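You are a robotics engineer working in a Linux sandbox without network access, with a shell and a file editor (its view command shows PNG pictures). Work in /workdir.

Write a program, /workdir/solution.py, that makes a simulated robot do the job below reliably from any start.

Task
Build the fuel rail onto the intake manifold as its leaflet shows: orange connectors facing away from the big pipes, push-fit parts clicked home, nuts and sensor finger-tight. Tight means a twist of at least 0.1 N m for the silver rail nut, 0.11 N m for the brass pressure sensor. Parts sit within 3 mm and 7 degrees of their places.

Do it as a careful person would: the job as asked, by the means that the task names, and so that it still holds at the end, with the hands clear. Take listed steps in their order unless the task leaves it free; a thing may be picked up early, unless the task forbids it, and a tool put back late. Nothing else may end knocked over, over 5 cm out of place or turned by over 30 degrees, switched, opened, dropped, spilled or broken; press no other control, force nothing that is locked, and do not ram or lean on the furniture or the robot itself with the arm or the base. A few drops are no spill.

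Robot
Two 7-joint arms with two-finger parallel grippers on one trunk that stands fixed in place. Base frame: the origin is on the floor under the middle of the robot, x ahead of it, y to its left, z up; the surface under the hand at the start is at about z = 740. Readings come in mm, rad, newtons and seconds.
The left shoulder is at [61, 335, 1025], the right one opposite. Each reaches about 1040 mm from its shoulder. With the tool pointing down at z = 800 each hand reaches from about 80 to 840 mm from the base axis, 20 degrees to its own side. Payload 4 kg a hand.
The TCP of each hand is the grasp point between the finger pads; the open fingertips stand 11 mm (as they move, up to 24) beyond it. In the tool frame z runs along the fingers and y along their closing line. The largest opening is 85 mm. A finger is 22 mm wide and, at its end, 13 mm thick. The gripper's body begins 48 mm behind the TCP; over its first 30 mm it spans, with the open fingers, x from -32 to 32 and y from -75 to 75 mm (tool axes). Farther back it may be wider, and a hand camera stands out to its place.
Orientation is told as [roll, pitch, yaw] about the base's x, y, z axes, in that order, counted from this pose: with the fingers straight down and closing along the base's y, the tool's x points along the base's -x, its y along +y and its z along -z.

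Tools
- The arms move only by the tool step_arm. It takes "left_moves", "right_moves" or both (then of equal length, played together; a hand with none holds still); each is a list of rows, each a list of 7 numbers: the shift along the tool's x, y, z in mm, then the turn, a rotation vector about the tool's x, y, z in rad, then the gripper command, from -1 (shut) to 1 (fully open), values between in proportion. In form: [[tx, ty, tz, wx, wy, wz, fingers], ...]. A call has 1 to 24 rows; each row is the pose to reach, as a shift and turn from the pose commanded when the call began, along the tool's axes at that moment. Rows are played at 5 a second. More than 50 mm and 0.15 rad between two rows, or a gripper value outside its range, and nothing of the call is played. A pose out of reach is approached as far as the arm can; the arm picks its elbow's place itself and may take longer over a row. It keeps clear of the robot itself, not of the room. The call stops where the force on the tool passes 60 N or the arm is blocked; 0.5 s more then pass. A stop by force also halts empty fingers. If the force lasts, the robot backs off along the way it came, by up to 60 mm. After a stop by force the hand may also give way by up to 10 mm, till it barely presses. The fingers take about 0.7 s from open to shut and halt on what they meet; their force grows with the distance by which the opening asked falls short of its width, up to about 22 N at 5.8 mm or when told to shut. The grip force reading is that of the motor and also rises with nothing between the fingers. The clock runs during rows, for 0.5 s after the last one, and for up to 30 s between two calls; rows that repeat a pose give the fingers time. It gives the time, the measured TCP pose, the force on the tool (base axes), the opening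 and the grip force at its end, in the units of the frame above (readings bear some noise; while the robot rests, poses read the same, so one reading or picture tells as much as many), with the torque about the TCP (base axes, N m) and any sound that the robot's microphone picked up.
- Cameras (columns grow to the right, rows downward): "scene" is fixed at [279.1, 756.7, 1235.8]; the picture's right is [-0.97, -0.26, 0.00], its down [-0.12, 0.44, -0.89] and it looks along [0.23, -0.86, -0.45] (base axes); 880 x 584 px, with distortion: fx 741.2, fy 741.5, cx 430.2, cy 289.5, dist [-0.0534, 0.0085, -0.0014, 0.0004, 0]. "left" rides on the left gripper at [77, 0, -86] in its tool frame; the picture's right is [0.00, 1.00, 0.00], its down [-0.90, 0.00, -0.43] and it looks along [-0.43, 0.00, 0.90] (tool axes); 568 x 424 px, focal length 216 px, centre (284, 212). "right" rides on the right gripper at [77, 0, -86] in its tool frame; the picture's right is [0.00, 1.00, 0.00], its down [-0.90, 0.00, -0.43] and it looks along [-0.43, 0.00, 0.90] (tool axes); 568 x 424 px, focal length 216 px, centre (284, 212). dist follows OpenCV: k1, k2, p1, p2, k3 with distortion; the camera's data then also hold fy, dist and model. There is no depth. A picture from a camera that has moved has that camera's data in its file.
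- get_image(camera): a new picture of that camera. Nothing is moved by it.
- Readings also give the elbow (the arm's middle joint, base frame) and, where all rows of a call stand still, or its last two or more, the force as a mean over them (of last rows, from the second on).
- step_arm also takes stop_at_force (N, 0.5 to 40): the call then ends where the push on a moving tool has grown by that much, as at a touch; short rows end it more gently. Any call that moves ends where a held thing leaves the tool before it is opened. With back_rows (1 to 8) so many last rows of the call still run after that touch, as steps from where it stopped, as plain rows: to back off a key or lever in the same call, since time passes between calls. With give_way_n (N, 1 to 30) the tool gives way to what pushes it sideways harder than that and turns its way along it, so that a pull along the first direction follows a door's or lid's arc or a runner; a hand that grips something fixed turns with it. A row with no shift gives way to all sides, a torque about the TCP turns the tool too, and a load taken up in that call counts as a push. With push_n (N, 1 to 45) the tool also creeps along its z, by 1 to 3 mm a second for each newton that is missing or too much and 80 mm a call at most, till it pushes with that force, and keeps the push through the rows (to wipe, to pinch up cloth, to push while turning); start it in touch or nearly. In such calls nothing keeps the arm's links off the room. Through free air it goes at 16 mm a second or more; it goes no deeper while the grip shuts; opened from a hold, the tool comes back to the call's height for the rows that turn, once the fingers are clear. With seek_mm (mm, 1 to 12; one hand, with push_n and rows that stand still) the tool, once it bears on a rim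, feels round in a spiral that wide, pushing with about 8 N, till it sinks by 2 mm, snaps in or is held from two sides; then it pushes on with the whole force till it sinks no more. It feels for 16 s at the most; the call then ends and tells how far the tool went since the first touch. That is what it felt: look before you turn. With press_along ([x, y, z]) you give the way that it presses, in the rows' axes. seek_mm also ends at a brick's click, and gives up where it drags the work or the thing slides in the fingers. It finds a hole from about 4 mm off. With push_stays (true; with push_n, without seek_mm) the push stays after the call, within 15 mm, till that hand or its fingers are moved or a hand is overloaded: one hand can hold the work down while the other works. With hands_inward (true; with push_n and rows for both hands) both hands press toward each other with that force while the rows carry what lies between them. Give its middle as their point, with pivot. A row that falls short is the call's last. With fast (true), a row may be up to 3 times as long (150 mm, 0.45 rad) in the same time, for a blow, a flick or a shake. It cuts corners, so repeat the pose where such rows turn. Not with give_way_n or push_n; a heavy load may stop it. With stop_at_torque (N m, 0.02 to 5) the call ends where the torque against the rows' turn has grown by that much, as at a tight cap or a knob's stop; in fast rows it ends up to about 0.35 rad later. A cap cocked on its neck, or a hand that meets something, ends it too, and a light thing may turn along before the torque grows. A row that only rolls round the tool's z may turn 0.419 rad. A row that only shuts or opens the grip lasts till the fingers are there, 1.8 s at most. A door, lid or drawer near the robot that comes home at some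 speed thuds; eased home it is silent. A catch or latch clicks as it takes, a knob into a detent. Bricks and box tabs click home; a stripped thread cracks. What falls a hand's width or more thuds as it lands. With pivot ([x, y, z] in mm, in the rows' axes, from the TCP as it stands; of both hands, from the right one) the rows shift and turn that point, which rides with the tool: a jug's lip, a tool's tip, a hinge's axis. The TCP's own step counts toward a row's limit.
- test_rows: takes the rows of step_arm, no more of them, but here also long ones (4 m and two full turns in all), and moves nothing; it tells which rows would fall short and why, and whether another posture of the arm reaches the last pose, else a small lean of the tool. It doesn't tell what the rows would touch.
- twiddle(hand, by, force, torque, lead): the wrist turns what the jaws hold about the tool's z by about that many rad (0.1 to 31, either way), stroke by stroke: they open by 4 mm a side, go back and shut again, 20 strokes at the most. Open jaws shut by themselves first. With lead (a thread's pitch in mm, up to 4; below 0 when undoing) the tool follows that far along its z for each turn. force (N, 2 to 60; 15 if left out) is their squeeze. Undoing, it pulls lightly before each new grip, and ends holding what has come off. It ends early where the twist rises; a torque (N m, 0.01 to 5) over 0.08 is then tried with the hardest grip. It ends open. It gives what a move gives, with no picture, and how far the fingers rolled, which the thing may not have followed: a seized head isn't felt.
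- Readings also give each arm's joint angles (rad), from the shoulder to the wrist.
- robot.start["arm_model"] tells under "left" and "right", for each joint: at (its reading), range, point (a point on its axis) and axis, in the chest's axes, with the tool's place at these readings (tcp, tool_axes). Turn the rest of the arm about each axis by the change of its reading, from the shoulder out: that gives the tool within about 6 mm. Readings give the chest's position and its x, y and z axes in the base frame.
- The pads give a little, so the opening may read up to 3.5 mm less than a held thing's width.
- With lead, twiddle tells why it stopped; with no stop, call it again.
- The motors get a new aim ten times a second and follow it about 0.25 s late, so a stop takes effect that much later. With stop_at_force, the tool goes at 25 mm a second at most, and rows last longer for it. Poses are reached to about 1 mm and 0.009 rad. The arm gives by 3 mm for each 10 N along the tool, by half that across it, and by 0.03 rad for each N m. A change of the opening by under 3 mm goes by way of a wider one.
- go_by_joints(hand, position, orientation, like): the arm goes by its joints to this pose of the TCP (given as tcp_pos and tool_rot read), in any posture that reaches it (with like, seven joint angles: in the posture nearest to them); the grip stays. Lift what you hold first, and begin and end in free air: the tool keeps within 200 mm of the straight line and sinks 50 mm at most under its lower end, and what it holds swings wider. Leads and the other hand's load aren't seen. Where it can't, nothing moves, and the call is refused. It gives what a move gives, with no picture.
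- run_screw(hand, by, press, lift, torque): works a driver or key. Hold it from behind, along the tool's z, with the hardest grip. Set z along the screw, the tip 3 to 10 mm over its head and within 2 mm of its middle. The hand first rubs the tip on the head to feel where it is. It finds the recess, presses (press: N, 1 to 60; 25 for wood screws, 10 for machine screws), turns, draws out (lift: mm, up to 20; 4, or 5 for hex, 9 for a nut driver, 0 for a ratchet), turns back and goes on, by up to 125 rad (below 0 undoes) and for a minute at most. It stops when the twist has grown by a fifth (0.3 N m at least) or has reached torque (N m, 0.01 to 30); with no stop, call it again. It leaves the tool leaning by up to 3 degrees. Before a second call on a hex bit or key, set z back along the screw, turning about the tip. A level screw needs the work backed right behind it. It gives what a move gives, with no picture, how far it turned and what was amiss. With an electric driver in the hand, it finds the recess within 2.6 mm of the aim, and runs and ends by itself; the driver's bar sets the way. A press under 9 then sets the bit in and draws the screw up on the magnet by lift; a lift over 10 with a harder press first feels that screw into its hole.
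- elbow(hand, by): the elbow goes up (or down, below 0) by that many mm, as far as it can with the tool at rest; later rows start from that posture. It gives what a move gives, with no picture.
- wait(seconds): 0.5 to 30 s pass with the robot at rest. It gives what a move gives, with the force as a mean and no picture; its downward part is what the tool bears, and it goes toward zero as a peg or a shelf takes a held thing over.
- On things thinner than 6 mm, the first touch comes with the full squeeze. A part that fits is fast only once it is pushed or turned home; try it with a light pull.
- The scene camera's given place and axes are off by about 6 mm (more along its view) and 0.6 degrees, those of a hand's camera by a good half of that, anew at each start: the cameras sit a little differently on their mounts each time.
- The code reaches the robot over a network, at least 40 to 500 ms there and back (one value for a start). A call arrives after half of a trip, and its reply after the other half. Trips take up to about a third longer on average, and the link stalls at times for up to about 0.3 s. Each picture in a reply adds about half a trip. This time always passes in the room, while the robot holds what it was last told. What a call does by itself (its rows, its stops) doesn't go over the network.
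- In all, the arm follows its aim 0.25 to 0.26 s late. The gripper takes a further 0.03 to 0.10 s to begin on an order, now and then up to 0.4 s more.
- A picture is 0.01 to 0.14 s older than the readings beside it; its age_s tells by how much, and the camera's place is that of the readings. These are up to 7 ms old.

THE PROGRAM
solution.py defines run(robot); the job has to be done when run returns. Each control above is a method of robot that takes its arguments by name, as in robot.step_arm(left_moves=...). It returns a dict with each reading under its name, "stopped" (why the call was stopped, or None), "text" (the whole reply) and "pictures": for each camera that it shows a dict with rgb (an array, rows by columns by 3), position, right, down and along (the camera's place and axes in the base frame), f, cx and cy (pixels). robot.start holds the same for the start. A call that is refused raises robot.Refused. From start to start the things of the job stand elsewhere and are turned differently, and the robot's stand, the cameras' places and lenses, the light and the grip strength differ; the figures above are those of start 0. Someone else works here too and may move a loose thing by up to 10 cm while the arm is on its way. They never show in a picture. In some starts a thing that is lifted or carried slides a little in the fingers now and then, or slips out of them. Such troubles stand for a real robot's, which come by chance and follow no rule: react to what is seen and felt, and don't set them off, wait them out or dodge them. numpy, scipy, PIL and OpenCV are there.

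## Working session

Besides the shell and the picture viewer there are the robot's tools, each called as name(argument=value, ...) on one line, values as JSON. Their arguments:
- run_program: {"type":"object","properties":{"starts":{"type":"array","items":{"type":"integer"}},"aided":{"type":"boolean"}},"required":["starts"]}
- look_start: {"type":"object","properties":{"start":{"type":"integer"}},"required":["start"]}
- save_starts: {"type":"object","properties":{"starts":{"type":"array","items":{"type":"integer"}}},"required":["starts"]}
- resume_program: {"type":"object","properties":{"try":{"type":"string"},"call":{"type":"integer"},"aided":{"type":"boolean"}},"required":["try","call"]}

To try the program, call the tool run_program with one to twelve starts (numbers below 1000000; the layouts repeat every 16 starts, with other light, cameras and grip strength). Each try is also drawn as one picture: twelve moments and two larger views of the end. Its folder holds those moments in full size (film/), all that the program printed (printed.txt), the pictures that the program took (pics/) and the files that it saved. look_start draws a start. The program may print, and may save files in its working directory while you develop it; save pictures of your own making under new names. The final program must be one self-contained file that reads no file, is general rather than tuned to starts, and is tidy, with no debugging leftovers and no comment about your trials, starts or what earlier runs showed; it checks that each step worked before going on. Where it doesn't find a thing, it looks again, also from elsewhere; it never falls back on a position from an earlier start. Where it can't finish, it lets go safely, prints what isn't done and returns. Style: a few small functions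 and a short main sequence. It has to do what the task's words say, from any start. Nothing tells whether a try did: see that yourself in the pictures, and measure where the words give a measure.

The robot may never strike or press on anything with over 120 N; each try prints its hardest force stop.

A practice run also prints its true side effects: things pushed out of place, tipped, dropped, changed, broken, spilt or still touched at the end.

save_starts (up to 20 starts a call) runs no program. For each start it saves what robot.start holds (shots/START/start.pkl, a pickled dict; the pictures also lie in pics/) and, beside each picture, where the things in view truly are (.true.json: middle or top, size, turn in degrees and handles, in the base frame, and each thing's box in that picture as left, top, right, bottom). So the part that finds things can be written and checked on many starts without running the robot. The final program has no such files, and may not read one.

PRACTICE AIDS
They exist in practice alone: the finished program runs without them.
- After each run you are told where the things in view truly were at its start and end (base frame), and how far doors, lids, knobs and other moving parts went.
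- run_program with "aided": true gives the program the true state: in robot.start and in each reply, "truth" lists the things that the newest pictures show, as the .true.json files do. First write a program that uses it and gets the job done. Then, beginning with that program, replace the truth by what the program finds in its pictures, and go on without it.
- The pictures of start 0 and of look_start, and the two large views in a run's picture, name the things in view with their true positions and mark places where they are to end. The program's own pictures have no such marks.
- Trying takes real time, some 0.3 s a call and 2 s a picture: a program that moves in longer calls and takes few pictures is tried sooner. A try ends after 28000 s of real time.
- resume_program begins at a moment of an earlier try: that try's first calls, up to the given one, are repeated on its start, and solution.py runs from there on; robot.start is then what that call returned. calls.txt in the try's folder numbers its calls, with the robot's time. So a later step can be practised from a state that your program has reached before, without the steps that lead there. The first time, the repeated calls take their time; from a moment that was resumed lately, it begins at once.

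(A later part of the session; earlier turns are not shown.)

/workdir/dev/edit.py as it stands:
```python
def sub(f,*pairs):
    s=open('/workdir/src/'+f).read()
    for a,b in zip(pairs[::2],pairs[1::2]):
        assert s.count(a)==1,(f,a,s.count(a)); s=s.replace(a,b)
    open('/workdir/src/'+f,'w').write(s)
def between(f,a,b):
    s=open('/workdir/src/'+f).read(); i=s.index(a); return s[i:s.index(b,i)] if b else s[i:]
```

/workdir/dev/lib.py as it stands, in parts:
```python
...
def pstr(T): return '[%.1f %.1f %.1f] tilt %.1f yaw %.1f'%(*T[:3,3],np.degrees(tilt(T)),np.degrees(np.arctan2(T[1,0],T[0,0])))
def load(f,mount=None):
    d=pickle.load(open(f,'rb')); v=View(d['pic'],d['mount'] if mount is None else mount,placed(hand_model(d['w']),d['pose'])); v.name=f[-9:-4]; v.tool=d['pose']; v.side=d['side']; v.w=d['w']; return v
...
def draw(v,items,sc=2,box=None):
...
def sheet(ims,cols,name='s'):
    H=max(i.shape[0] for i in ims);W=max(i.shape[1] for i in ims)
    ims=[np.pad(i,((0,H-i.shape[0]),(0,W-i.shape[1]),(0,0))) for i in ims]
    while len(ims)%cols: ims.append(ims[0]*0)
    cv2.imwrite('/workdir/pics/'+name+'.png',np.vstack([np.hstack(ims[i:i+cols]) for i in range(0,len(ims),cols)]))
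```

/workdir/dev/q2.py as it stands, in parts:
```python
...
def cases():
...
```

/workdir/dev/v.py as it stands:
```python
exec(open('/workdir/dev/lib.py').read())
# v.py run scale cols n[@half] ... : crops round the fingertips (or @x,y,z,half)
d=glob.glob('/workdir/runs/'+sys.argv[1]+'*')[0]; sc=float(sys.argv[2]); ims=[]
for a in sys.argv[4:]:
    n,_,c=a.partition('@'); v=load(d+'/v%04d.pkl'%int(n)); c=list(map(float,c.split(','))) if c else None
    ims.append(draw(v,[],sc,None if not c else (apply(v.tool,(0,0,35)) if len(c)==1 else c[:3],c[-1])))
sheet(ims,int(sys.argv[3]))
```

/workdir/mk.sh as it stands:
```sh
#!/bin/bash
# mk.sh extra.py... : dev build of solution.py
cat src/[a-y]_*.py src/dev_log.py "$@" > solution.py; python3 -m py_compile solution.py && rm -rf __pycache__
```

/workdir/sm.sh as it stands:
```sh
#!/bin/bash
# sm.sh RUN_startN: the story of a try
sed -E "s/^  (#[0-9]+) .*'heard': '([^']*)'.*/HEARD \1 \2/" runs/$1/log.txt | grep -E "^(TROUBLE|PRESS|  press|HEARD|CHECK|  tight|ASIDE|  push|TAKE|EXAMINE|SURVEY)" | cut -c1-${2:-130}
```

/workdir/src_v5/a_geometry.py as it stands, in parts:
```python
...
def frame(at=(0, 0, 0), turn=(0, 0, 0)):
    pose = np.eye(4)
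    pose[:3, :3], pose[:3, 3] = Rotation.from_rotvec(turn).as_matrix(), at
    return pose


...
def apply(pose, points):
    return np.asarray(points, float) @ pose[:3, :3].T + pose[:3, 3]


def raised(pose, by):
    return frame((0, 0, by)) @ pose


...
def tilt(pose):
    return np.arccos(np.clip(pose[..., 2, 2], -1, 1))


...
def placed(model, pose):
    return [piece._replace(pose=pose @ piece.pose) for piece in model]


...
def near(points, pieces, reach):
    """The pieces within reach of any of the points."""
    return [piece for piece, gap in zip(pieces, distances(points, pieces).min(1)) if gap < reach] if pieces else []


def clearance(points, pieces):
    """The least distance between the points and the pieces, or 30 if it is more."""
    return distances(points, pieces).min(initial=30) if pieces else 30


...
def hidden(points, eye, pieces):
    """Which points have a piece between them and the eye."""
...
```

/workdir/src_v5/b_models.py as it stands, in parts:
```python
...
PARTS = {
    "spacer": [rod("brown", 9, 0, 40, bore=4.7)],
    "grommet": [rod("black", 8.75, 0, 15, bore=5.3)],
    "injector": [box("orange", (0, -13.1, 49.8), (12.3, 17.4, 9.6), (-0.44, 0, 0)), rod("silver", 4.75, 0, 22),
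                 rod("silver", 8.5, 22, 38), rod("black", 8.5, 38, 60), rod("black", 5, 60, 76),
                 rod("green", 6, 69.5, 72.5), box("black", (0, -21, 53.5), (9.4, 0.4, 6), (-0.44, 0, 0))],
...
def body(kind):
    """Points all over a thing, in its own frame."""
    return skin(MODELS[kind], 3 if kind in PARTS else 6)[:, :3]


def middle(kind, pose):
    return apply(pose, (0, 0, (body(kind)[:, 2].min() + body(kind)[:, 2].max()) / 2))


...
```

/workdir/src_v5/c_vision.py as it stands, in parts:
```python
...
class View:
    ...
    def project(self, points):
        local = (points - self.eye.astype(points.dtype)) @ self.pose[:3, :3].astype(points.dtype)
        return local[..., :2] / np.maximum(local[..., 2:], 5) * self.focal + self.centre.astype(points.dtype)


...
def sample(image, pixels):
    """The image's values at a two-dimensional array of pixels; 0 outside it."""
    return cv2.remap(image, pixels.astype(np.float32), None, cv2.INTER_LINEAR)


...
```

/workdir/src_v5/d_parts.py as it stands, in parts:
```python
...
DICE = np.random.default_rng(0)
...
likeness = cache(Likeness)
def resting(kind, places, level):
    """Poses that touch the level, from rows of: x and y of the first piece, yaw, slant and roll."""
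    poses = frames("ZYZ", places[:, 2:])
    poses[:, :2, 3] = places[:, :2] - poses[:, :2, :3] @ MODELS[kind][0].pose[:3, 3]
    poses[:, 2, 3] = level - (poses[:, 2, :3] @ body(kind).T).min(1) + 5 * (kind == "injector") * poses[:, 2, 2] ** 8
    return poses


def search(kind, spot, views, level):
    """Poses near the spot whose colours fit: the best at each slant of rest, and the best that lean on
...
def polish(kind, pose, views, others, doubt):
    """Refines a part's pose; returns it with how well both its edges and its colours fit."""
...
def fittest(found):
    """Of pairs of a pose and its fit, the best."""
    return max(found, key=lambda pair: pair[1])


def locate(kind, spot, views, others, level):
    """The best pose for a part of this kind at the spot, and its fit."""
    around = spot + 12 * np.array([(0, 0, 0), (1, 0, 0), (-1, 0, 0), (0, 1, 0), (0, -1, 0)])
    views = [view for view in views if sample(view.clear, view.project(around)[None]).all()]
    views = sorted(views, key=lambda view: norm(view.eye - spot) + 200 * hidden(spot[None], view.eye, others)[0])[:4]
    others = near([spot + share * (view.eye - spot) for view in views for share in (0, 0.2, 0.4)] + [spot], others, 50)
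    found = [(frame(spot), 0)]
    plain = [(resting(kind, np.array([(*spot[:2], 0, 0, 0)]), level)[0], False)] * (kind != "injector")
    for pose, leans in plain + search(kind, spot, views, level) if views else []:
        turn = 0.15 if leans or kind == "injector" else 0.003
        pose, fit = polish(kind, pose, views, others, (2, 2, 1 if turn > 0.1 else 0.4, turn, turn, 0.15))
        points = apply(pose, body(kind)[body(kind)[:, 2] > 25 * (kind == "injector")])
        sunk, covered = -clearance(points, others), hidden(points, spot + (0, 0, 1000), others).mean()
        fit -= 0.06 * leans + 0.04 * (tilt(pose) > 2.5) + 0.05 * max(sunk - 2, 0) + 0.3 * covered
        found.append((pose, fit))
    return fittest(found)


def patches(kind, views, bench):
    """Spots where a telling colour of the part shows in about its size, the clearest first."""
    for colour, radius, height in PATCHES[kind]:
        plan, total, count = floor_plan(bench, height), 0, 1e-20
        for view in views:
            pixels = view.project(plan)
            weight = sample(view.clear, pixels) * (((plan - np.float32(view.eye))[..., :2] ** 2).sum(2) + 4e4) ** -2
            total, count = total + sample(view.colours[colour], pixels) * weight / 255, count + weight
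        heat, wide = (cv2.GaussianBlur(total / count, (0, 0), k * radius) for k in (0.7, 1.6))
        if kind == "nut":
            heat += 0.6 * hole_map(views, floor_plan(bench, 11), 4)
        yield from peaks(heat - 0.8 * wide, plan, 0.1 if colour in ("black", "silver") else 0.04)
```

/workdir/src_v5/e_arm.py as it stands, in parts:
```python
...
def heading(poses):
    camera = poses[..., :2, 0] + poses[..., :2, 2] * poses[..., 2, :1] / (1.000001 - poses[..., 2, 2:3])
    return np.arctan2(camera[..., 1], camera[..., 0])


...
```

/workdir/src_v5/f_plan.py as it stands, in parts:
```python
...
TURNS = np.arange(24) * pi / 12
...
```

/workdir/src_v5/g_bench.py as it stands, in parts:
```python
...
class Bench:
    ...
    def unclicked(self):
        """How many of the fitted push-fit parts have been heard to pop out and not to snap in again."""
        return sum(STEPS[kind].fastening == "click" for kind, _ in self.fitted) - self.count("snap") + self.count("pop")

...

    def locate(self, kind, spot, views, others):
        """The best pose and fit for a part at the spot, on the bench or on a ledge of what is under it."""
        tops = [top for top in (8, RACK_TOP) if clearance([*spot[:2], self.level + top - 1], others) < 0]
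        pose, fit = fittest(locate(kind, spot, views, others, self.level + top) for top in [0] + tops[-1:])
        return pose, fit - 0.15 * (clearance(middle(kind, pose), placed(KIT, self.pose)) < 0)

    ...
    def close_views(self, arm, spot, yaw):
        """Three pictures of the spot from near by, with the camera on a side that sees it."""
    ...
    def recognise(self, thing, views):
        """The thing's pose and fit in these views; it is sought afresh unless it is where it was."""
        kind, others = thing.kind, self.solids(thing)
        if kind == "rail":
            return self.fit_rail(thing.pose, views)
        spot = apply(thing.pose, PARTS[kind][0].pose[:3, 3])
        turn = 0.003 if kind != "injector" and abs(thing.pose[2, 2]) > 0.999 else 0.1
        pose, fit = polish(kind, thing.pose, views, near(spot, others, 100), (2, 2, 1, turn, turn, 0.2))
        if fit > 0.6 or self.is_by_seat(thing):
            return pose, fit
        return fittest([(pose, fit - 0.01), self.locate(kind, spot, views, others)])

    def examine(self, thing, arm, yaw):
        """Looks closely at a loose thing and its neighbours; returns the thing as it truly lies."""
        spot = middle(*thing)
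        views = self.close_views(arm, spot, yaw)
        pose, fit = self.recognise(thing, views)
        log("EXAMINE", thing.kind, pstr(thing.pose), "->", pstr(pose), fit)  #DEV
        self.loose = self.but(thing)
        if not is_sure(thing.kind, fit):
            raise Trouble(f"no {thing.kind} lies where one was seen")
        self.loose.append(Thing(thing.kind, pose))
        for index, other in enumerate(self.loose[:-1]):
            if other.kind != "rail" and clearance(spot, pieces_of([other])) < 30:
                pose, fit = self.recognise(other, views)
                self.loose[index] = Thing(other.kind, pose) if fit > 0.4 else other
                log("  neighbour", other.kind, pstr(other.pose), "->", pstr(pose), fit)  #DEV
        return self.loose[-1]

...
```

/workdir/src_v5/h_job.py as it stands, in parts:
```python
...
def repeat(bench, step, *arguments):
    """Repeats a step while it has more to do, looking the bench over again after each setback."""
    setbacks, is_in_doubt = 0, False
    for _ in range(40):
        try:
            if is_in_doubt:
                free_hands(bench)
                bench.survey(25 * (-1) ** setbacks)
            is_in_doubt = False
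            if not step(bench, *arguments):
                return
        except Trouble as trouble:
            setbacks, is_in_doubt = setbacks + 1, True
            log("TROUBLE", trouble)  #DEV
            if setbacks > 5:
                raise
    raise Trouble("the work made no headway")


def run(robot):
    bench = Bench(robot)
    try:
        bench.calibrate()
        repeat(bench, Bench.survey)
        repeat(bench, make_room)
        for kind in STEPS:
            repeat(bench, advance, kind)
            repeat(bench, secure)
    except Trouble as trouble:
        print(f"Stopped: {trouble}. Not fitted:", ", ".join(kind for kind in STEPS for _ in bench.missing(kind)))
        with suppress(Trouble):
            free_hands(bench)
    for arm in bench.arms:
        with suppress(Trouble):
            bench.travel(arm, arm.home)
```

View /workdir/pics/s.png

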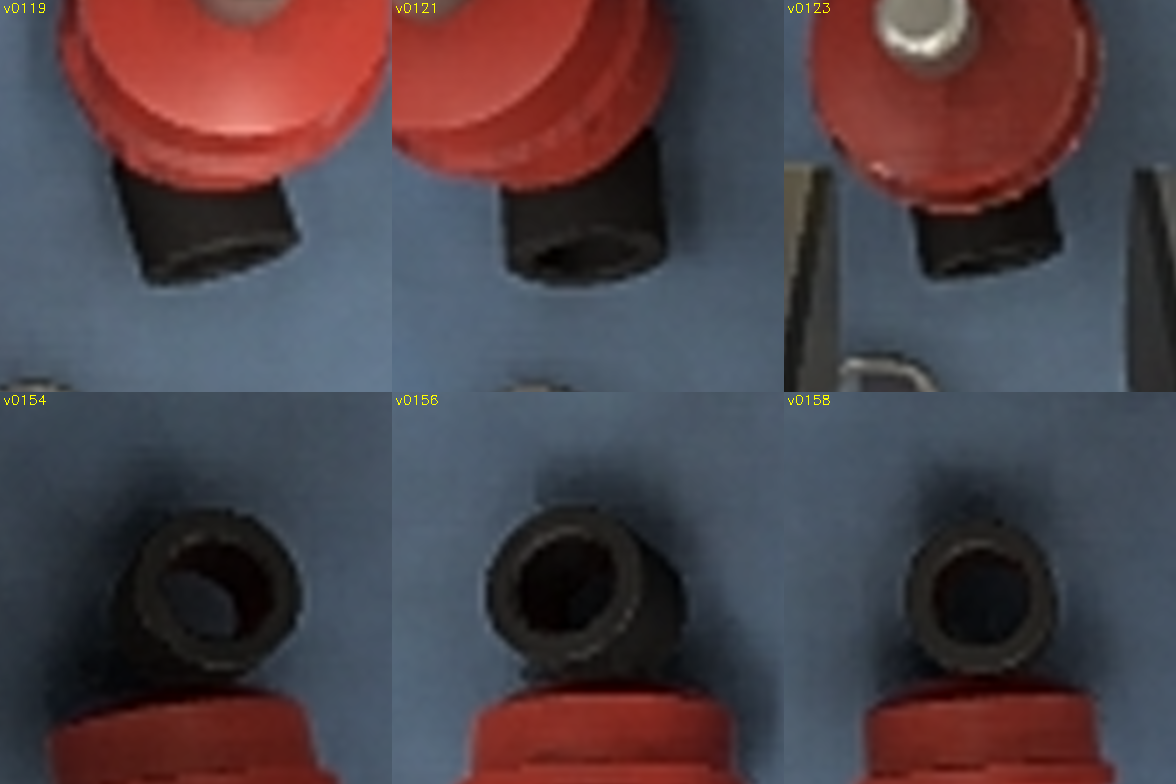

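```bash
cd /workdir && cat > dev/t33.py <<'EOF'
exec(open('/workdir/dev/lib.py').read())
d='/workdir/runs/025_start33/'
L=open(d+'log.txt').read()
print(re.findall(r'   damper .*',L))
for ns in ((119,121,123),(154,156,158),(187,189,191)):
    vs=[load(d+'v%04d.pkl'%n) for n in ns]
    spot=np.array([319,-11,748.])
    dp,f=locate('damper',np.array([317,18,760.]),vs,[],739.6); print('damper',pstr(dp),f)
    others=placed(PARTS['damper'],dp)
    t=time.time()
    for pose,leans in search('grommet',spot,vs,739.6):
        turn=.15 if leans else .003
        p,f=polish('grommet',pose,vs,others,(2,2,1,turn,turn,.15))
        print('  ',leans,pstr(pose),round(float(likeness('grommet')(pose[None],vs)[0]),2),'->',pstr(p),p[:3,2].round(2),round(f,2))
    print(time.time()-t); t=time.time()
    res=[]
    for yaw in TURNS[::2]:
        for sl in (.5,1.0):
            pose=resting('grommet',np.array([(319,-11,yaw,sl,0)]),739.6)[0]
            p,f=polish('grommet',pose,vs,others,(2,2,1,.15,.15,.15))
            res.append((f,pstr(p),p[:3,2].round(2),yaw,sl))
    for r in sorted(res,key=lambda r:-r[0])[:4]: print('    ',r)
    print(time.time()-t)
EOF
python3 dev/t33.py
```

```text
['   damper [314.7 29.0 771.2] tilt 134.5 yaw 93.0 ', '   damper [314.9 28.9 771.3] tilt 135.0 yaw 98.5 ', '   damper [314.7 29.1 771.5] tilt 133.7 yaw 94.9 ', '   damper [314.8 29.2 771.2] tilt 134.7 yaw 96.9 ', '   damper [314.5 29.0 771.4] tilt 133.8 yaw 100.5 ', '   damper [315.0 29.0 771.5] tilt 135.4 yaw 96.9 ']
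damper [314.8 28.9 771.7] tilt 133.7 yaw 100.8 0.5702014803408628
   False [326.7 -9.6 748.2] tilt 90.0 yaw -160.2 0.68 -> [311.8 -13.9 748.2] tilt 90.0 yaw 17.6 [0.95 0.3  0.  ] 0.38
   True [320.4 -15.3 743.6] tilt 27.9 yaw 99.3 0.72 -> [320.7 -14.7 742.5] tilt 26.8 yaw 99.3 [-0.13  0.43  0.89] 0.35
   True [325.8 -8.3 756.1] tilt 132.8 yaw 48.1 0.68 -> [317.2 -13.9 745.5] tilt 43.8 yaw 48.0 [0.55 0.43 0.72] 0.28
   True [320.5 -15.4 742.8] tilt 21.4 yaw 105.0 0.73 -> [320.3 -14.1 742.2] tilt 15.7 yaw 105.0 [-0.1   0.25  0.96] 0.3
   True [326.9 -11.8 753.3] tilt 112.2 yaw 21.5 0.68 -> [314.1 -16.1 747.8] tilt 68.9 yaw 21.6 [0.87 0.33 0.36] 0.21
0.2866816520690918
     (np.float64(0.4713757612955712), '[317.8 -4.3 745.8] tilt 42.9 yaw -58.4', array([ 0.13, -0.67,  0.73]), np.float64(5.235987755982989), 0.5)
     (np.float64(0.46455846962133784), '[317.9 -4.3 745.8] tilt 42.8 yaw -91.1', array([ 0.13, -0.67,  0.73]), np.float64(4.71238898038469), 0.5)
     (np.float64(0.45575478097780914), '[317.9 -4.4 747.6] tilt 55.6 yaw -89.8', array([ 0.12, -0.82,  0.57]), np.float64(4.71238898038469), 1.0)
     (np.float64(0.42007867354782297), '[317.7 -4.5 747.3] tilt 57.3 yaw -60.4', array([ 0.19, -0.82,  0.54]), np.float64(5.235987755982989), 1.0)
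0.4393131732940674
damper [314.9 31.7 767.3] tilt 120.7 yaw 94.3 0.3934037590006752
   False [320.5 -13.9 739.6] tilt 0.0 yaw 47.1 0.66 -> [319.9 -13.7 739.2] tilt 0.0 yaw 47.1 [-0. -0.  1.] 0.35
   False [325.8 -3.7 748.2] tilt 90.0 yaw -175.7 0.67 -> [310.8 -5.3 748.1] tilt 90.0 yaw 3.8 [1.   0.07 0.  ] 0.33
   True [324.1 -3.6 747.4] tilt 64.4 yaw -154.9 0.71 -> [323.5 -4.5 747.2] tilt 60.0 yaw -155.2 [-0.8  -0.33  0.5 ] 0.37
   True [323.9 -3.7 747.7] tilt 68.9 yaw -156.2 0.71 -> [324.9 -4.0 748.7] tilt 74.0 yaw -155.2 [-0.91 -0.3   0.28] 0.36
   True [328.3 -5.4 752.5] tilt 108.4 yaw 1.3 0.71 -> [313.8 -5.7 748.4] tilt 74.4 yaw 1.4 [0.96 0.01 0.27] 0.34
   True [327.1 -7.1 754.6] tilt 120.0 yaw -8.0 0.7 -> [313.6 -5.3 747.5] tilt 61.3 yaw -8.0 [ 0.86 -0.15  0.48] 0.35
0.28043270111083984
     (np.float64(0.4603824435458469), '[319.0 -6.6 743.4] tilt 30.0 yaw -90.0', array([ 0.05, -0.5 ,  0.87]), np.float64(4.71238898038469), 0.5)
     (np.float64(0.4291420414077437), '[316.1 -8.0 743.7] tilt 28.6 yaw -60.0', array([ 0.25, -0.41,  0.88]), np.float64(5.235987755982989), 0.5)
     (np.float64(0.40893621270572295), '[321.7 -7.7 743.8] tilt 27.9 yaw -120.0', array([-0.18, -0.43,  0.88]), np.float64(4.1887902047863905), 0.5)
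     (np.float64(0.3761238026968201), '[325.2 -11.3 746.1] tilt 58.1 yaw 149.8', array([-0.8 ,  0.29,  0.53]), np.float64(2.6179938779914944), 1.0)
0.44771289825439453
damper [315.9 29.2 771.0] tilt 133.9 yaw 95.3 0.49441225406294925
   False [319.9 -13.4 739.6] tilt 0.0 yaw 111.5 0.71 -> [319.9 -12.9 739.5] tilt 0.0 yaw 111.5 [-0. -0.  1.] 0.26
   False [315.2 -18.7 748.2] tilt 90.0 yaw 45.0 0.66 -> [315.5 -17.8 748.4] tilt 90.0 yaw 48.2 [0.67 0.74 0.  ] 0.3
   True [320.1 -14.8 742.4] tilt 18.7 yaw 89.0 0.75 -> [320.4 -14.6 741.5] tilt 17.7 yaw 89.0 [0.01 0.3  0.95] 0.34
   True [320.1 -14.1 741.9] tilt 15.1 yaw 87.4 0.75 -> [319.0 -13.1 741.6] tilt 12.2 yaw 87.2 [0.1  0.19 0.98] 0.35
   True [304.7 -1.8 756.2] tilt 133.4 yaw 157.5 0.71 -> [315.0 -6.0 746.3] tilt 46.0 yaw 157.4 [-0.64  0.32  0.69] 0.17
   True [320.1 -10.8 756.1] tilt 168.4 yaw -93.0 0.74 -> [319.7 -12.5 740.8] tilt 8.3 yaw -93.1 [0.07 0.12 0.99] 0.34
0.2430574893951416
     (np.float64(0.6315340737919617), '[318.5 -4.4 745.1] tilt 42.6 yaw -90.9', array([ 0.11, -0.67,  0.74]), np.float64(4.71238898038469), 0.5)
     (np.float64(0.5458254765471271), '[318.2 -4.7 745.0] tilt 41.1 yaw -58.8', array([ 0.13, -0.64,  0.75]), np.float64(5.235987755982989), 0.5)
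     (np.float64(0.466574403436244), '[320.1 -4.8 743.6] tilt 35.8 yaw -120.6', array([-0.04, -0.58,  0.81]), np.float64(4.1887902047863905), 0.5)
     (np.float64(0.4119092092665672), '[316.8 -4.1 747.5] tilt 59.5 yaw -59.7', array([ 0.34, -0.79,  0.51]), np.float64(5.235987755982989), 1.0)
0.4458746910095215
```

```bash
cd /workdir && ./sm.sh 025_start47 | sed -n '1,200p' | grep -n -B6 -A8 TROUBLE; echo ======; ./sm.sh 025_start46 | grep -B3 -A5 TROUBLE; echo =====;  ./sm.sh 025_start37 | grep -B3 -A8 TROUBLE; echo ====; ./sm.sh 025_start35 | grep -B3 -A6 TROUBLE
```

```text
32-EXAMINE injector [434.5 177.9 744.9] tilt 0.0 yaw 90.0 -> [434.8 178.5 745.6] tilt 0.5 yaw 105.9 0.602
33-TAKE injector left 17 lean 0.524 0.072 T 0.0 [517.1 19.1 753.1] tilt 0.1 yaw -87.4
34-HEARD #276 snap
35-  push 1.295
36-CHECK injector 1 [0.0 -0.1 0.4] tilt 0.3 yaw -1.4 0.415 -1
37-EXAMINE injector [291.9 60.3 747.8] tilt 89.0 yaw 102.8 -> [326.0 78.9 743.5] tilt 29.5 yaw 34.6 0.292
38:TROUBLE no injector lies where one was seen
39-SURVEY [519.8 -29.0 739.9] tilt 0.1 yaw -87.4 
40-EXAMINE injector [321.1 275.2 748.2] tilt 88.9 yaw 45.5 -> [320.9 274.8 748.0] tilt 89.0 yaw 44.7 0.607
41-TAKE injector left 17 lean 28.967 60.0 T 0.0 [434.5 177.9 756.9] tilt 0.0 yaw 60.0
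42-EXAMINE injector [434.5 177.9 744.9] tilt 0.0 yaw 60.0 -> [435.0 177.2 745.3] tilt 0.3 yaw 74.5 0.619
43-TAKE injector left 17 lean 0.276 0.087 T 0.0 [513.2 114.9 753.8] tilt 0.1 yaw -87.4
44-  push 1.641
45-HEARD #352 snap
46-  push 1.641
======
TAKE grommet left 18 lean 0.077 0.036 T 0.0 [449.4 -87.9 760.3] tilt 0.0 yaw 163.1
CHECK grommet 1 [0.1 0.1 0.9] tilt 0.3 yaw 0.0 0.642 0
EXAMINE grommet [315.2 -63.0 739.7] tilt 0.0 yaw -117.7 -> [315.3 -62.9 739.8] tilt 0.0 yaw -0.0 0.182
TROUBLE no grommet lies where one was seen
SURVEY [450.8 -40.1 739.6] tilt 0.1 yaw -92.0 
EXAMINE grommet [279.5 -11.2 739.6] tilt 0.0 yaw -160.4 -> [279.7 -11.2 739.5] tilt 0.1 yaw -160.3 0.811
TAKE grommet right 18 lean 0.059 0.069 T 0.0 [445.8 -184.0 760.5] tilt 0.1 yaw 163.0
CHECK grommet 1 [0.2 -0.1 1.5] tilt 0.4 yaw 0.0 0.553 0
EXAMINE injector [259.3 184.3 748.1] tilt 89.2 yaw 25.1 -> [258.8 184.3 746.9] tilt 88.7 yaw 14.0 0.571
=====
CHECK grommet 1 [0.0 -0.2 0.6] tilt 0.1 yaw 0.0 0.607 0
EXAMINE injector [634.1 272.8 748.4] tilt 90.2 yaw -116.8 -> [634.5 272.6 748.5] tilt 89.9 yaw -126.7 0.709
TAKE injector left 17 lean 44.883 45.0 T 0.0 [434.8 227.6 756.9] tilt 0.0 yaw 90.1
TROUBLE the left hand did not get through: stopped in row 1 (left hand): the held thing left the tool; the commanded pose is now t
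SURVEY [505.7 52.9 739.5] tilt 0.2 yaw -90.0 
EXAMINE injector [405.4 -19.5 748.4] tilt 90.1 yaw -76.9 -> [405.5 -19.2 748.1] tilt 89.7 yaw -90.6 0.661
TAKE injector left 17 lean 29.72 60.0 T 0.0 [435.3 -35.4 756.9] tilt 0.0 yaw -89.9
EXAMINE injector [435.3 -35.4 744.9] tilt 0.0 yaw -89.9 -> [435.1 -35.1 745.1] tilt 0.7 yaw -52.9 0.606
TAKE injector left 17 lean 0.697 0.155 T 0.0 [505.6 196.9 753.4] tilt 0.2 yaw -90.0
HEARD #263 snap
  push 1.668
CHECK injector 1 [-0.2 -0.4 0.6] tilt 0.2 yaw 1.4 0.625 -1
--
CHECK cap 1 [-0.0 -0.1 0.1] tilt 0.7 yaw 0.0 0.628 -1
EXAMINE cap [712.6 -23.8 739.9] tilt 0.0 yaw 93.5 -> [712.2 -24.5 740.0] tilt 0.0 yaw 93.5 0.748
TAKE cap right 16 lean 24.427 24.211 T 0.2 [506.0 205.2 854.0] tilt 0.2 yaw 135.0
TROUBLE the fingers did not shut on the cap
SURVEY [506.1 52.9 739.7] tilt 0.1 yaw -90.1 
EXAMINE cap [708.5 -122.4 739.8] tilt 0.0 yaw 43.6 -> [708.0 -122.4 739.7] tilt 0.0 yaw 43.6 0.819
TAKE cap right 16 lean 30.032 29.871 T 0.2 [506.3 205.1 854.0] tilt 0.1 yaw 89.9
  push 2.316
HEARD #631 snap
  push 1.016
CHECK cap 1 [0.1 -0.2 -2.1] tilt 1.0 yaw -4.9 0.672 -1
====
CHECK spacer 1 [-0.1 0.0 -1.4] tilt 0.4 yaw 0.0 0.508 0
EXAMINE spacer [532.5 -143.6 740.1] tilt 0.1 yaw -101.7 -> [533.1 -143.8 739.9] tilt 0.1 yaw -102.1 0.861
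TAKE spacer left 18 lean 14.904 14.993 T 0.0 [590.5 198.5 804.7] tilt 0.0 yaw -90.1
TROUBLE the left hand did not get through: stopped in row 1 (left hand): the held thing left the tool; the commanded pose is now t
SURVEY [556.4 102.6 739.6] tilt 0.0 yaw -90.0 
EXAMINE spacer [464.8 253.4 748.5] tilt 90.0 yaw -134.5 -> [436.7 225.5 747.9] tilt 88.4 yaw 45.6 0.573
TAKE spacer right 18 lean 8.488 6.945 T 0.4 [400.0 -90.2 749.2] tilt 90.0 yaw 90.0
EXAMINE spacer [400.0 -90.2 749.2] tilt 90.0 yaw 90.0 -> [400.0 -51.8 747.5] tilt 88.9 yaw -90.5 0.746
TAKE spacer left 18 lean 28.944 59.985 T 0.2 [590.4 198.6 804.5] tilt 0.0 yaw 45.0
CHECK spacer 1 [-0.0 -0.1 -0.9] tilt 0.5 yaw -0.0 0.711 0
--
  push 0.191
CHECK injector 1 [0.1 -0.5 0.5] tilt 0.4 yaw 8.1 0.643 -1
CHECK injector 3 [-0.2 -0.3 0.7] tilt 0.3 yaw 7.3 0.647 -1
TROUBLE the injector is not home
SURVEY [556.2 102.5 739.8] tilt 0.1 yaw -90.0 
EXAMINE injector [555.8 54.5 754.0] tilt 0.5 yaw -82.7 -> [555.3 53.9 754.6] tilt 0.8 yaw -82.2 0.472
TAKE injector right 17 lean 14.33 14.917 T 0.0 [556.3 -41.5 753.6] tilt 0.1 yaw -90.0
HEARD #435 pop
HEARD #440 snap
  push 0.512
```

```bash
cd /workdir && grep -A16 SURVEY runs/025_start47/log.txt | grep -E "SURVEY|injector"; grep -B7 "EXAMINE injector \[291.9" runs/025_start47/log.txt | cut -c1-150;  n=$(grep -B7 "EXAMINE injector \[291.9" runs/025_start47/log.txt | grep -E "look" | tail -3 | sed -E 's/ *#([0-9]+).*/\1@326,78,750,100/' | tr '\n' ' '); python3 dev/v.py 025_start47 2 3 $n
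```

```text
SURVEY [519.8 -29.0 739.7] tilt 0.0 yaw -87.4 
   injector [321.1 275.3 747.5] tilt 88.7 yaw 39.5 
   injector [291.9 60.3 747.8] tilt 89.0 yaw 102.8 
   injector [459.7 248.0 748.2] tilt 89.5 yaw -74.1 
   injector [405.7 36.2 744.2] tilt 70.7 yaw -20.0 
SURVEY [519.8 -29.0 739.9] tilt 0.1 yaw -87.4 
   injector [318.5 75.0 747.8] tilt 89.0 yaw 102.4 
   injector [321.1 275.2 748.2] tilt 88.9 yaw 45.5 
CHECK injector 1 [0.0 -0.1 0.4] tilt 0.3 yaw -1.4 0.415 -1
  #280 l 603.0 [358.6 37.4 819.9] h-2.46  w 25.6 F [0.9, 0.4, -0.5] Mz -0.03 
  #281 look l
  #282 l 604.8 [285.6 128.1 821.2] h-2.46  w 25.6 F [0.5, -0.4, 0.2] Mz 0.0 
  #283 look l
  #284 l 606.5 [298.0 64.6 820.9] h-2.46  w 25.6 F [-0.5, 0.4, 0.0] Mz -0.01 
  #285 look l
EXAMINE injector [291.9 60.3 747.8] tilt 89.0 yaw 102.8 -> [326.0 78.9 743.5] tilt 29.5 yaw 34.6 0.292
```

View /workdir/pics/s.png

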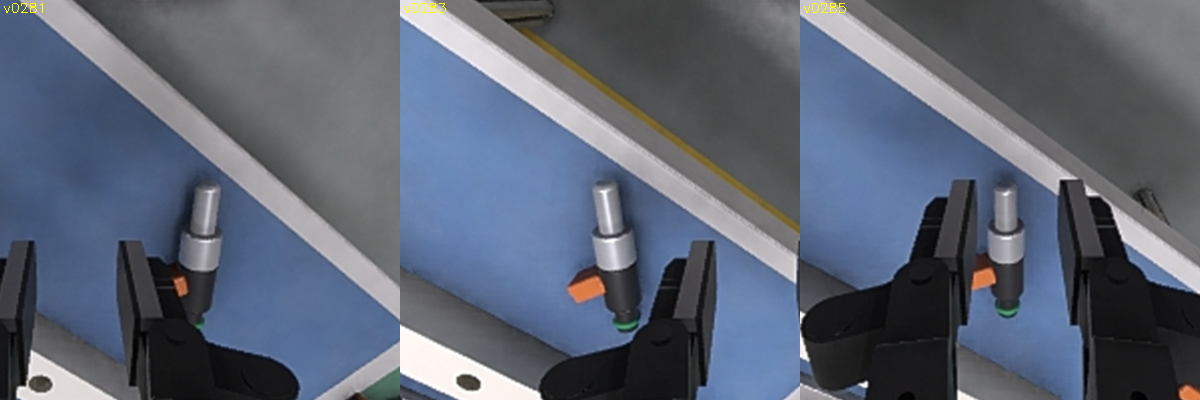

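```bash
cd /workdir && grep robot_ mon.txt | awk '{if($2>m[$1])m[$1]=$2; t[$1]=$4} END{for(k in m) print k,m[k],t[k]}'; grep Mem mon.txt | awk '{if($3>m)m=$3} END{print m}'; grep -h "^EXAMINE" runs/025_*/log.txt runs/021_*/log.txt | awk '{print $2, $NF}' | sort -k1,1 -k2,2n | awk '{a[$1]=a[$1]" "$2} END{for(k in a) print k, a[k]}' | cut -c1-200; grep -ho "'heard': '[^']*'" runs/02*/log.txt | sort | uniq -c
```

```text
1765 253684 00:02:57
1768 293228 00:03:26
1772 248136 00:02:21
1775 248040 00:02:32
1787 253804 00:04:05
1324
spacer  0.573 0.604 0.653 0.694 0.706 0.71 0.72 0.725 0.728 0.741 0.744 0.746 0.749 0.753 0.754 0.757 0.769 0.772 0.772 0.775 0.776 0.785 0.789 0.791 0.791 0.819 0.824 0.861
cap  0.603 0.617 0.629 0.631 0.642 0.661 0.663 0.665 0.669 0.684 0.689 0.697 0.706 0.715 0.743 0.748 0.754 0.793 0.819
nut  0.51 0.562 0.584 0.601 0.605 0.613 0.614 0.628 0.652 0.659 0.661 0.661 0.672 0.686 0.714 0.763
rail  0.578 0.58 0.586 0.648 0.657 0.658 0.66 0.685 0.688 0.698 0.704 0.714 0.728 0.731 0.733 0.736 0.737 0.743 0.749 0.752 0.77 0.772
damper  0.475 0.623 0.626 0.631 0.632 0.637 0.646 0.657
sensor  0.437 0.44 0.454 0.459 0.51 0.603 0.614 0.625
injector  0.012 0.292 0.472 0.498 0.527 0.528 0.529 0.535 0.535 0.541 0.543 0.547 0.549 0.555 0.557 0.557 0.56 0.564 0.564 0.571 0.572 0.574 0.575 0.576 0.578 0.578 0.578 0.58 0.581 0.581 0.582 0.585 
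grommet  0.182 0.264 0.287 0.338 0.341 0.353 0.353 0.362 0.371 0.402 0.609 0.631 0.667 0.675 0.697 0.722 0.725 0.725 0.725 0.738 0.738 0.762 0.764 0.766 0.769 0.775 0.775 0.783 0.785 0.789 0.794 0.799
     13 'heard': 'pop'
      2 'heard': 'pop, pop'
      1 'heard': 'pop, snap'
     73 'heard': 'snap'
      1 'heard': 'snap, snap'
      1 'heard': 'thud'
```

```bash
cd /workdir && cat > /tmp/e.py <<'EOF'
exec(open('dev/edit.py').read())
old=between('src/d_parts.py','def locate(','def patches(') if False else None
s=open('src/d_parts.py').read()
a=s.index('def locate('); b=s.index('def patches(')
new='''def locate(kind, spot, views, others, level, slants=()):
    """The best pose for a part of this kind at the spot, and its fit. The slants are tried all round."""
    def judged(pose, leans):
        turn = 0.15 if leans or kind == "injector" else 0.003
        pose, fit = polish(kind, pose, views, others, (2, 2, 1 if turn > 0.1 else 0.4, turn, turn, 0.15))
        points = apply(pose, body(kind)[body(kind)[:, 2] > 25 * (kind == "injector")])
        sunk, covered = -clearance(points, others), hidden(points, spot + (0, 0, 1000), others).mean()
        return pose, fit - 0.06 * leans - 0.04 * (tilt(pose) > 2.5) - 0.05 * max(sunk - 2, 0) - 0.3 * covered

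    around = spot + 12 * np.array([(0, 0, 0), (1, 0, 0), (-1, 0, 0), (0, 1, 0), (0, -1, 0)])
    views = [view for view in views if sample(view.clear, view.project(around)[None]).all()]
    if not views:
        return frame(spot), 0
    views = sorted(views, key=lambda view: norm(view.eye - spot) + 200 * hidden(spot[None], view.eye, others)[0])[:4]
    others = near([spot + share * (view.eye - spot) for view in views for share in (0, 0.2, 0.4)] + [spot], others, 50)
    upright, *leaning = resting(kind, np.array([(*spot[:2], *turn, 0) for turn in [(0, 0), *product(TURNS[::2], slants)]]), level)
    starts = [(upright, False)] * (kind != "injector") + search(kind, spot, views, level)
    found = [(frame(spot), 0), *(judged(*start) for start in starts)]
    if leaning and fittest(found)[1] < 0.55:
        found.append(judged(fittest(judged(pose, True) for pose in leaning)[0], True))
    return fittest(found)


'''
open('src/d_parts.py','w').write(s[:a]+new+s[b:])
sub('src/g_bench.py','def locate(self, kind, spot, views, others):','def locate(self, kind, spot, views, others, slants=()):',
'locate(kind, spot, views, others, self.level + top) for top','locate(kind, spot, views, others, self.level + top, slants) for top',
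'self.locate(kind, spot, views, others)])','self.locate(kind, spot, views, others, (0.4, 0.8, 1.2, 2, 2.6))])')
EOF
python3 /tmp/e.py; cat > dev/t33.py <<'EOF'
exec(open('/workdir/dev/lib.py').read())
d='/workdir/runs/025_start33/'
L=open(d+'log.txt').read()
dp=None
for m in re.finditer(r'EXAMINE grommet \[(\S+) (\S+)',L):
    ns=list(map(int,re.findall(r'#(\d+) look',L[:m.start()])[-3:]))
    vs=[load(d+'v%04d.pkl'%n) for n in ns]
    spot=np.array([float(m[1]),float(m[2]),747.5])
    if dp is None: dp,f=locate('damper',np.array([317,18,760.]),vs,[],739.6); print('damper',pstr(dp),f)
    others=placed(PARTS['damper'],dp)
    t=time.time()
    p,f=locate('grommet',spot,vs,others,739.6,(0.4,0.8,1.2,2,2.6))
    print(ns,pstr(p),p[:3,2].round(2),middle('grommet',p).round(1),round(f,2),time.time()-t)
EOF
python3 dev/t33.py
```

```text
damper [314.8 28.9 771.7] tilt 133.7 yaw 100.8 0.5702014803408628
[119, 121, 123] [317.8 -4.1 746.1] tilt 43.5 yaw -57.3 [ 0.13 -0.68  0.73] [318.8  -9.2 751.5] 0.4 1.5448212623596191
[154, 156, 158] [318.9 -6.4 743.3] tilt 30.7 yaw -90.1 [ 0.06 -0.51  0.86] [319.3 -10.2 749.8] 0.38 1.6472153663635254
[187, 189, 191] [318.5 -4.3 745.1] tilt 42.9 yaw -58.4 [ 0.11 -0.67  0.73] [319.3  -9.3 750.6] 0.57 1.5667822360992432
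[220, 222, 224] [319.1 -6.2 743.5] tilt 31.2 yaw -90.0 [ 0.04 -0.52  0.86] [319.4 -10.  749.9] 0.39 1.6499810218811035
[253, 255, 257] [318.4 -4.1 745.3] tilt 42.9 yaw -58.3 [ 0.1  -0.67  0.73] [319.2  -9.2 750.8] 0.57 1.588735580444336
[286, 288, 290] [318.9 -6.5 743.3] tilt 30.2 yaw -90.2 [ 0.05 -0.5   0.86] [319.3 -10.2 749.8] 0.38 1.8885014057159424Traceback (most recent call last):
  File "/tmp/e.py", line 30, in <module>
    sub('src/g_bench.py','def locate(self, kind, spot, views, others):','def locate(self, kind, spot, views, others, slants=()):',
    ~~~^^^^^^^^^^^^^^^^^^^^^^^^^^^^^^^^^^^^^^^^^^^^^^^^^^^^^^^^^^^^^^^^^^^^^^^^^^^^^^^^^^^^^^^^^^^^^^^^^^^^^^^^^^^^^^^^^^^^^^^^^^^
    'locate(kind, spot, views, others, self.level + top) for top','locate(kind, spot, views, others, self.level + top, slants) for top',
    ^^^^^^^^^^^^^^^^^^^^^^^^^^^^^^^^^^^^^^^^^^^^^^^^^^^^^^^^^^^^^^^^^^^^^^^^^^^^^^^^^^^^^^^^^^^^^^^^^^^^^^^^^^^^^^^^^^^^^^^^^^^^^^^^^^^^
    'self.locate(kind, spot, views, others)])','self.locate(kind, spot, views, others, (0.4, 0.8, 1.2, 2, 2.6))])')
    ^^^^^^^^^^^^^^^^^^^^^^^^^^^^^^^^^^^^^^^^^^^^^^^^^^^^^^^^^^^^^^^^^^^^^^^^^^^^^^^^^^^^^^^^^^^^^^^^^^^^^^^^^^^^^^^
  File "<string>", line 2, in sub
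FileNotFoundError: [Errno 2] No such file or directory: '/workdir/src/src/g_bench.py'
```

```bash
cd /workdir && cat dev/edit.py; cat > /tmp/e.py <<'EOF'
exec(open('dev/edit.py').read())
sub('g_bench.py','def locate(self, kind, spot, views, others):','def locate(self, kind, spot, views, others, slants=()):',
'locate(kind, spot, views, others, self.level + top) for top','locate(kind, spot, views, others, self.level + top, slants) for top',
'self.locate(kind, spot, views, others)])','self.locate(kind, spot, views, others, (0.4, 0.8, 1.2, 2, 2.6))])')
EOF
python3 /tmp/e.py; cat > dev/t33b.py <<'EOF'
exec(open('/workdir/dev/lib.py').read())
d='/workdir/runs/025_start33/'
vs=[load(d+'v%04d.pkl'%n) for n in (187,189,191)]
dp,f=locate('damper',np.array([317,18,760.]),vs,[],739.6)
others=placed(PARTS['damper'],dp)
p,f=locate('grommet',np.array([319,-11,747.]),vs,others,739.6,(0.4,0.8,1.2,2,2.6))
vs=[load(d+'v%04d.pkl'%n) for n in (154,156,158)]
q,f=polish('grommet',p,vs,others,(2,2,1,.15,.15,.15)); print(pstr(q),f,likeness('grommet')(q[None],vs))
r,f=locate('grommet',np.array([319.3,-12.4,747.]),vs,others,739.6,(0.4,0.8,1.2,2,2.6));print(pstr(r),f,likeness('grommet')(r[None],vs))
sheet([draw(v,[placed(PARTS['grommet'],x)],9,((319,-10,750),22)) for x in (q,r) for v in vs],3)
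EOF
python3 dev/t33b.py
```

```text
def sub(f,*pairs):
    s=open('/workdir/src/'+f).read()
    for a,b in zip(pairs[::2],pairs[1::2]):
        assert s.count(a)==1,(f,a,s.count(a)); s=s.replace(a,b)
    open('/workdir/src/'+f,'w').write(s)
def between(f,a,b):
    s=open('/workdir/src/'+f).read(); i=s.index(a); return s[i:s.index(b,i)] if b else s[i:]
[317.9 -4.3 745.2] tilt 41.4 yaw -90.6 0.5601761115726704 [0.50804596]
[318.9 -6.4 743.3] tilt 30.7 yaw -90.1 0.3861211741856068 [0.45482665]
```

View /workdir/pics/s.png

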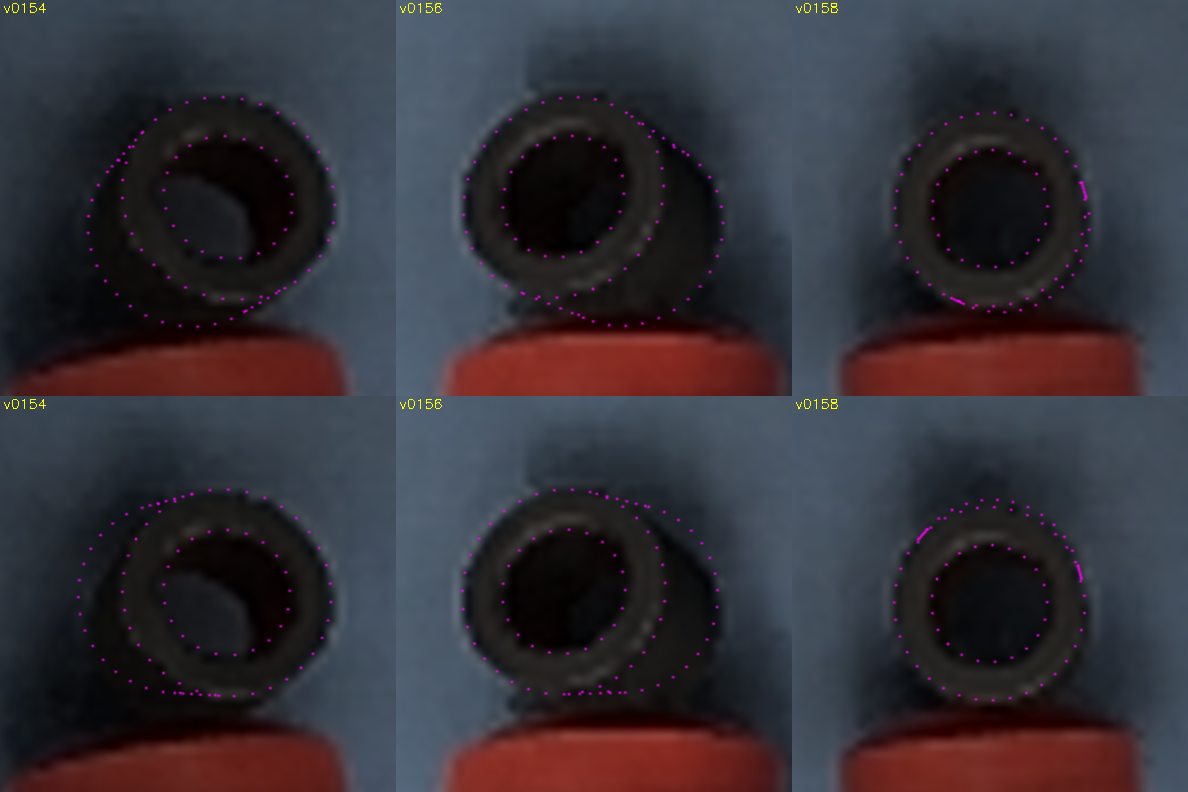

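```bash
cd /workdir && cat > /tmp/e.py <<'EOF'
exec(open('dev/edit.py').read())
sub('d_parts.py',between('d_parts.py','    upright, *leaning','def patches'),'''    upright = [(resting(kind, np.array([(*spot[:2], 0, 0, 0)]), level)[0], False)] * (kind != "injector")
    best = fittest([(frame(spot), 0), *(judged(*start) for start in upright + search(kind, spot, views, level))])
    for size in np.linspace(1, 0.2, jolts):
        if 0.15 < best[1] < 0.55:
            about = frame(middle(kind, best[0]))
            pose = about @ frame(*DICE.normal(0, size * np.array([[JA], [JB]]), (2, 3))) @ inv(about) @ best[0]
            best = fittest([best, judged(raised(pose, level - apply(pose, body(kind))[:, 2].min()), True)])
    return best


''','level, slants=()):','level, jolts=0):','The slants are tried all round.','A poor fit is jolted towards a better one.')
sub('g_bench.py','others, slants=()):','others, jolts=0):','top, slants)','top, jolts)','(0.4, 0.8, 1.2, 2, 2.6)','150')
EOF
python3 /tmp/e.py; cat > dev/t33.py <<'EOF'
exec(open('/workdir/dev/lib.py').read())
d='/workdir/runs/025_start33/'
L=open(d+'log.txt').read()
dp=None; cases=[]; JA,JB=2,.5
for m in re.finditer(r'EXAMINE grommet \[(\S+) (\S+)',L):
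    ns=list(map(int,re.findall(r'#(\d+) look',L[:m.start()])[-3:]))
    vs=[load(d+'v%04d.pkl'%n) for n in ns]
    cases.append((vs,np.array([float(m[1]),float(m[2]),747.5])))
dp,f=locate('damper',np.array([317,18,760.]),cases[2][0],[],739.6); others=placed(PARTS['damper'],dp)
for JA,JB,n in ((2,.5,150),(3,.8,150),(1.5,.8,150),(2,.5,80)):
    t=time.time(); out=[]
    for vs,spot in cases:
        for k in range(3):
            p,f=locate('grommet',spot,vs,others,739.6,n)
            out.append('%2.0f/%.2f'%(np.degrees(np.arccos(p[:3,2]@[.12,-.67,.73]/1.0)),f))
    print(JA,JB,n,round((time.time()-t)/18,1),*out)
EOF
python3 dev/t33.py
```

```text
2 0.5 150 3.2 89/0.46 89/0.46 89/0.45  4/0.52  5/0.50  4/0.53  4/0.56  4/0.56  4/0.56  4/0.53  4/0.51  4/0.52 77/0.35 74/0.34 88/0.37  4/0.49  4/0.50  4/0.50
3 0.8 150 3.1 90/0.44 89/0.45 89/0.44  4/0.49  4/0.50  4/0.51  4/0.56  4/0.56  4/0.58  4/0.50  4/0.52  4/0.52  4/0.57  4/0.56 79/0.35 43/0.33  4/0.49  4/0.49
1.5 0.8 150 2.8 88/0.44 89/0.43 89/0.44 43/0.36 43/0.36  4/0.50 76/0.32  4/0.57  4/0.56  4/0.53  4/0.52  4/0.52  4/0.57  4/0.56  4/0.56  4/0.49  4/0.48  4/0.48
2 0.5 80 1.7 89/0.47 90/0.44 89/0.45  4/0.53  4/0.51  4/0.51  4/0.56  4/0.56  4/0.58 43/0.35  4/0.51  4/0.50  4/0.57 89/0.37  4/0.58  4/0.50  4/0.49  4/0.49
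```

```bash
cd /workdir && cat > /tmp/e.py <<'EOF'
exec(open('dev/edit.py').read())
sub('d_parts.py','level, jolts=0):','level, is_thorough=False):',
'''    views = sorted(views, key=lambda view: norm(view.eye - spot) + 200 * hidden(spot[None], view.eye, others)[0])[:4]
''','''    views.sort(key=lambda view: norm(view.eye - spot) + 200 * hidden(spot[None], view.eye, others)[0])
    views, jolts = (views, 150) if is_thorough else (views[:4], 0)
''','[[JA], [JB]]','[[2.5], [0.7]]','and its fit. A poor fit is jolted towards a better one.','and its fit.')
sub('g_bench.py','others, jolts=0):','others, is_thorough=False):','top, jolts)','top, is_thorough)','views, others, 150)','views, others, True)',
'''        views = self.close_views(arm, spot, yaw)
        pose, fit = self.recognise(thing, views)
''','''        views = self.close_views(arm, spot, yaw)
        pose, fit = self.recognise(thing, views)
        if fit < 0.5:
            views += self.close_views(arm, spot, heading(arm.pose) + pi)
            pose, fit = self.recognise(thing, views)
''')
EOF
python3 /tmp/e.py; cat > dev/t33.py <<'EOF'
exec(open('/workdir/dev/lib.py').read())
d='/workdir/runs/025_start33/'
L=open(d+'log.txt').read()
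dp=None; cases=[]
for m in re.finditer(r'EXAMINE grommet \[(\S+) (\S+)',L):
    ns=list(map(int,re.findall(r'#(\d+) look',L[:m.start()])[-3:]))
    vs=[load(d+'v%04d.pkl'%n) for n in ns]
    cases.append((vs,np.array([float(m[1]),float(m[2]),747.5])))
dp,f=locate('damper',np.array([317,18,760.]),cases[2][0],[],739.6); others=placed(PARTS['damper'],dp)
for a,b in ((0,1),(2,3),(4,5),(0,3),(0,5)):
    t=time.time(); out=[]
    for k in range(4):
        p,f=locate('grommet',cases[a][1],cases[a][0]+cases[b][0],others,739.6,True)
        out.append('%2.0f/%.2f'%(np.degrees(np.arccos(p[:3,2]@[.12,-.67,.73]/1.0)),f))
    print(a,b,round((time.time()-t)/4,1),*out)
EOF
python3 dev/t33.py
```

```text
0 1 6.6  4/0.47  4/0.45  4/0.46 43/0.31
2 3 6.9  4/0.53  4/0.53  4/0.52  4/0.53
4 5 6.7  4/0.54  4/0.53  4/0.52  4/0.53
0 3 6.6  4/0.46  4/0.45  4/0.45  4/0.47
0 5 6.4  4/0.46  4/0.46 43/0.29  4/0.44
```

```bash
cd /workdir && cat > /tmp/e.py <<'EOF'
exec(open('dev/edit.py').read())
sub('h_job.py','if setbacks > 5:','if setbacks > 7:',
'''            repeat(bench, secure)
''','''            repeat(bench, secure)
        if bench.unclicked() > 0:
            print("Not done: a push-fit part has popped out and was not heard to click home again.")
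''')
EOF
python3 /tmp/e.py; ./mk.sh; (nohup bash -c 'for i in $(seq 1 400); do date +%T; free -m | sed -n 2p; ps -eo pid,rss,pcpu,time,cmd --sort=-rss | head -12 | cut -c1-120; sleep 30; done' > mon.txt 2>&1 &)
```

```text
(no output)
```

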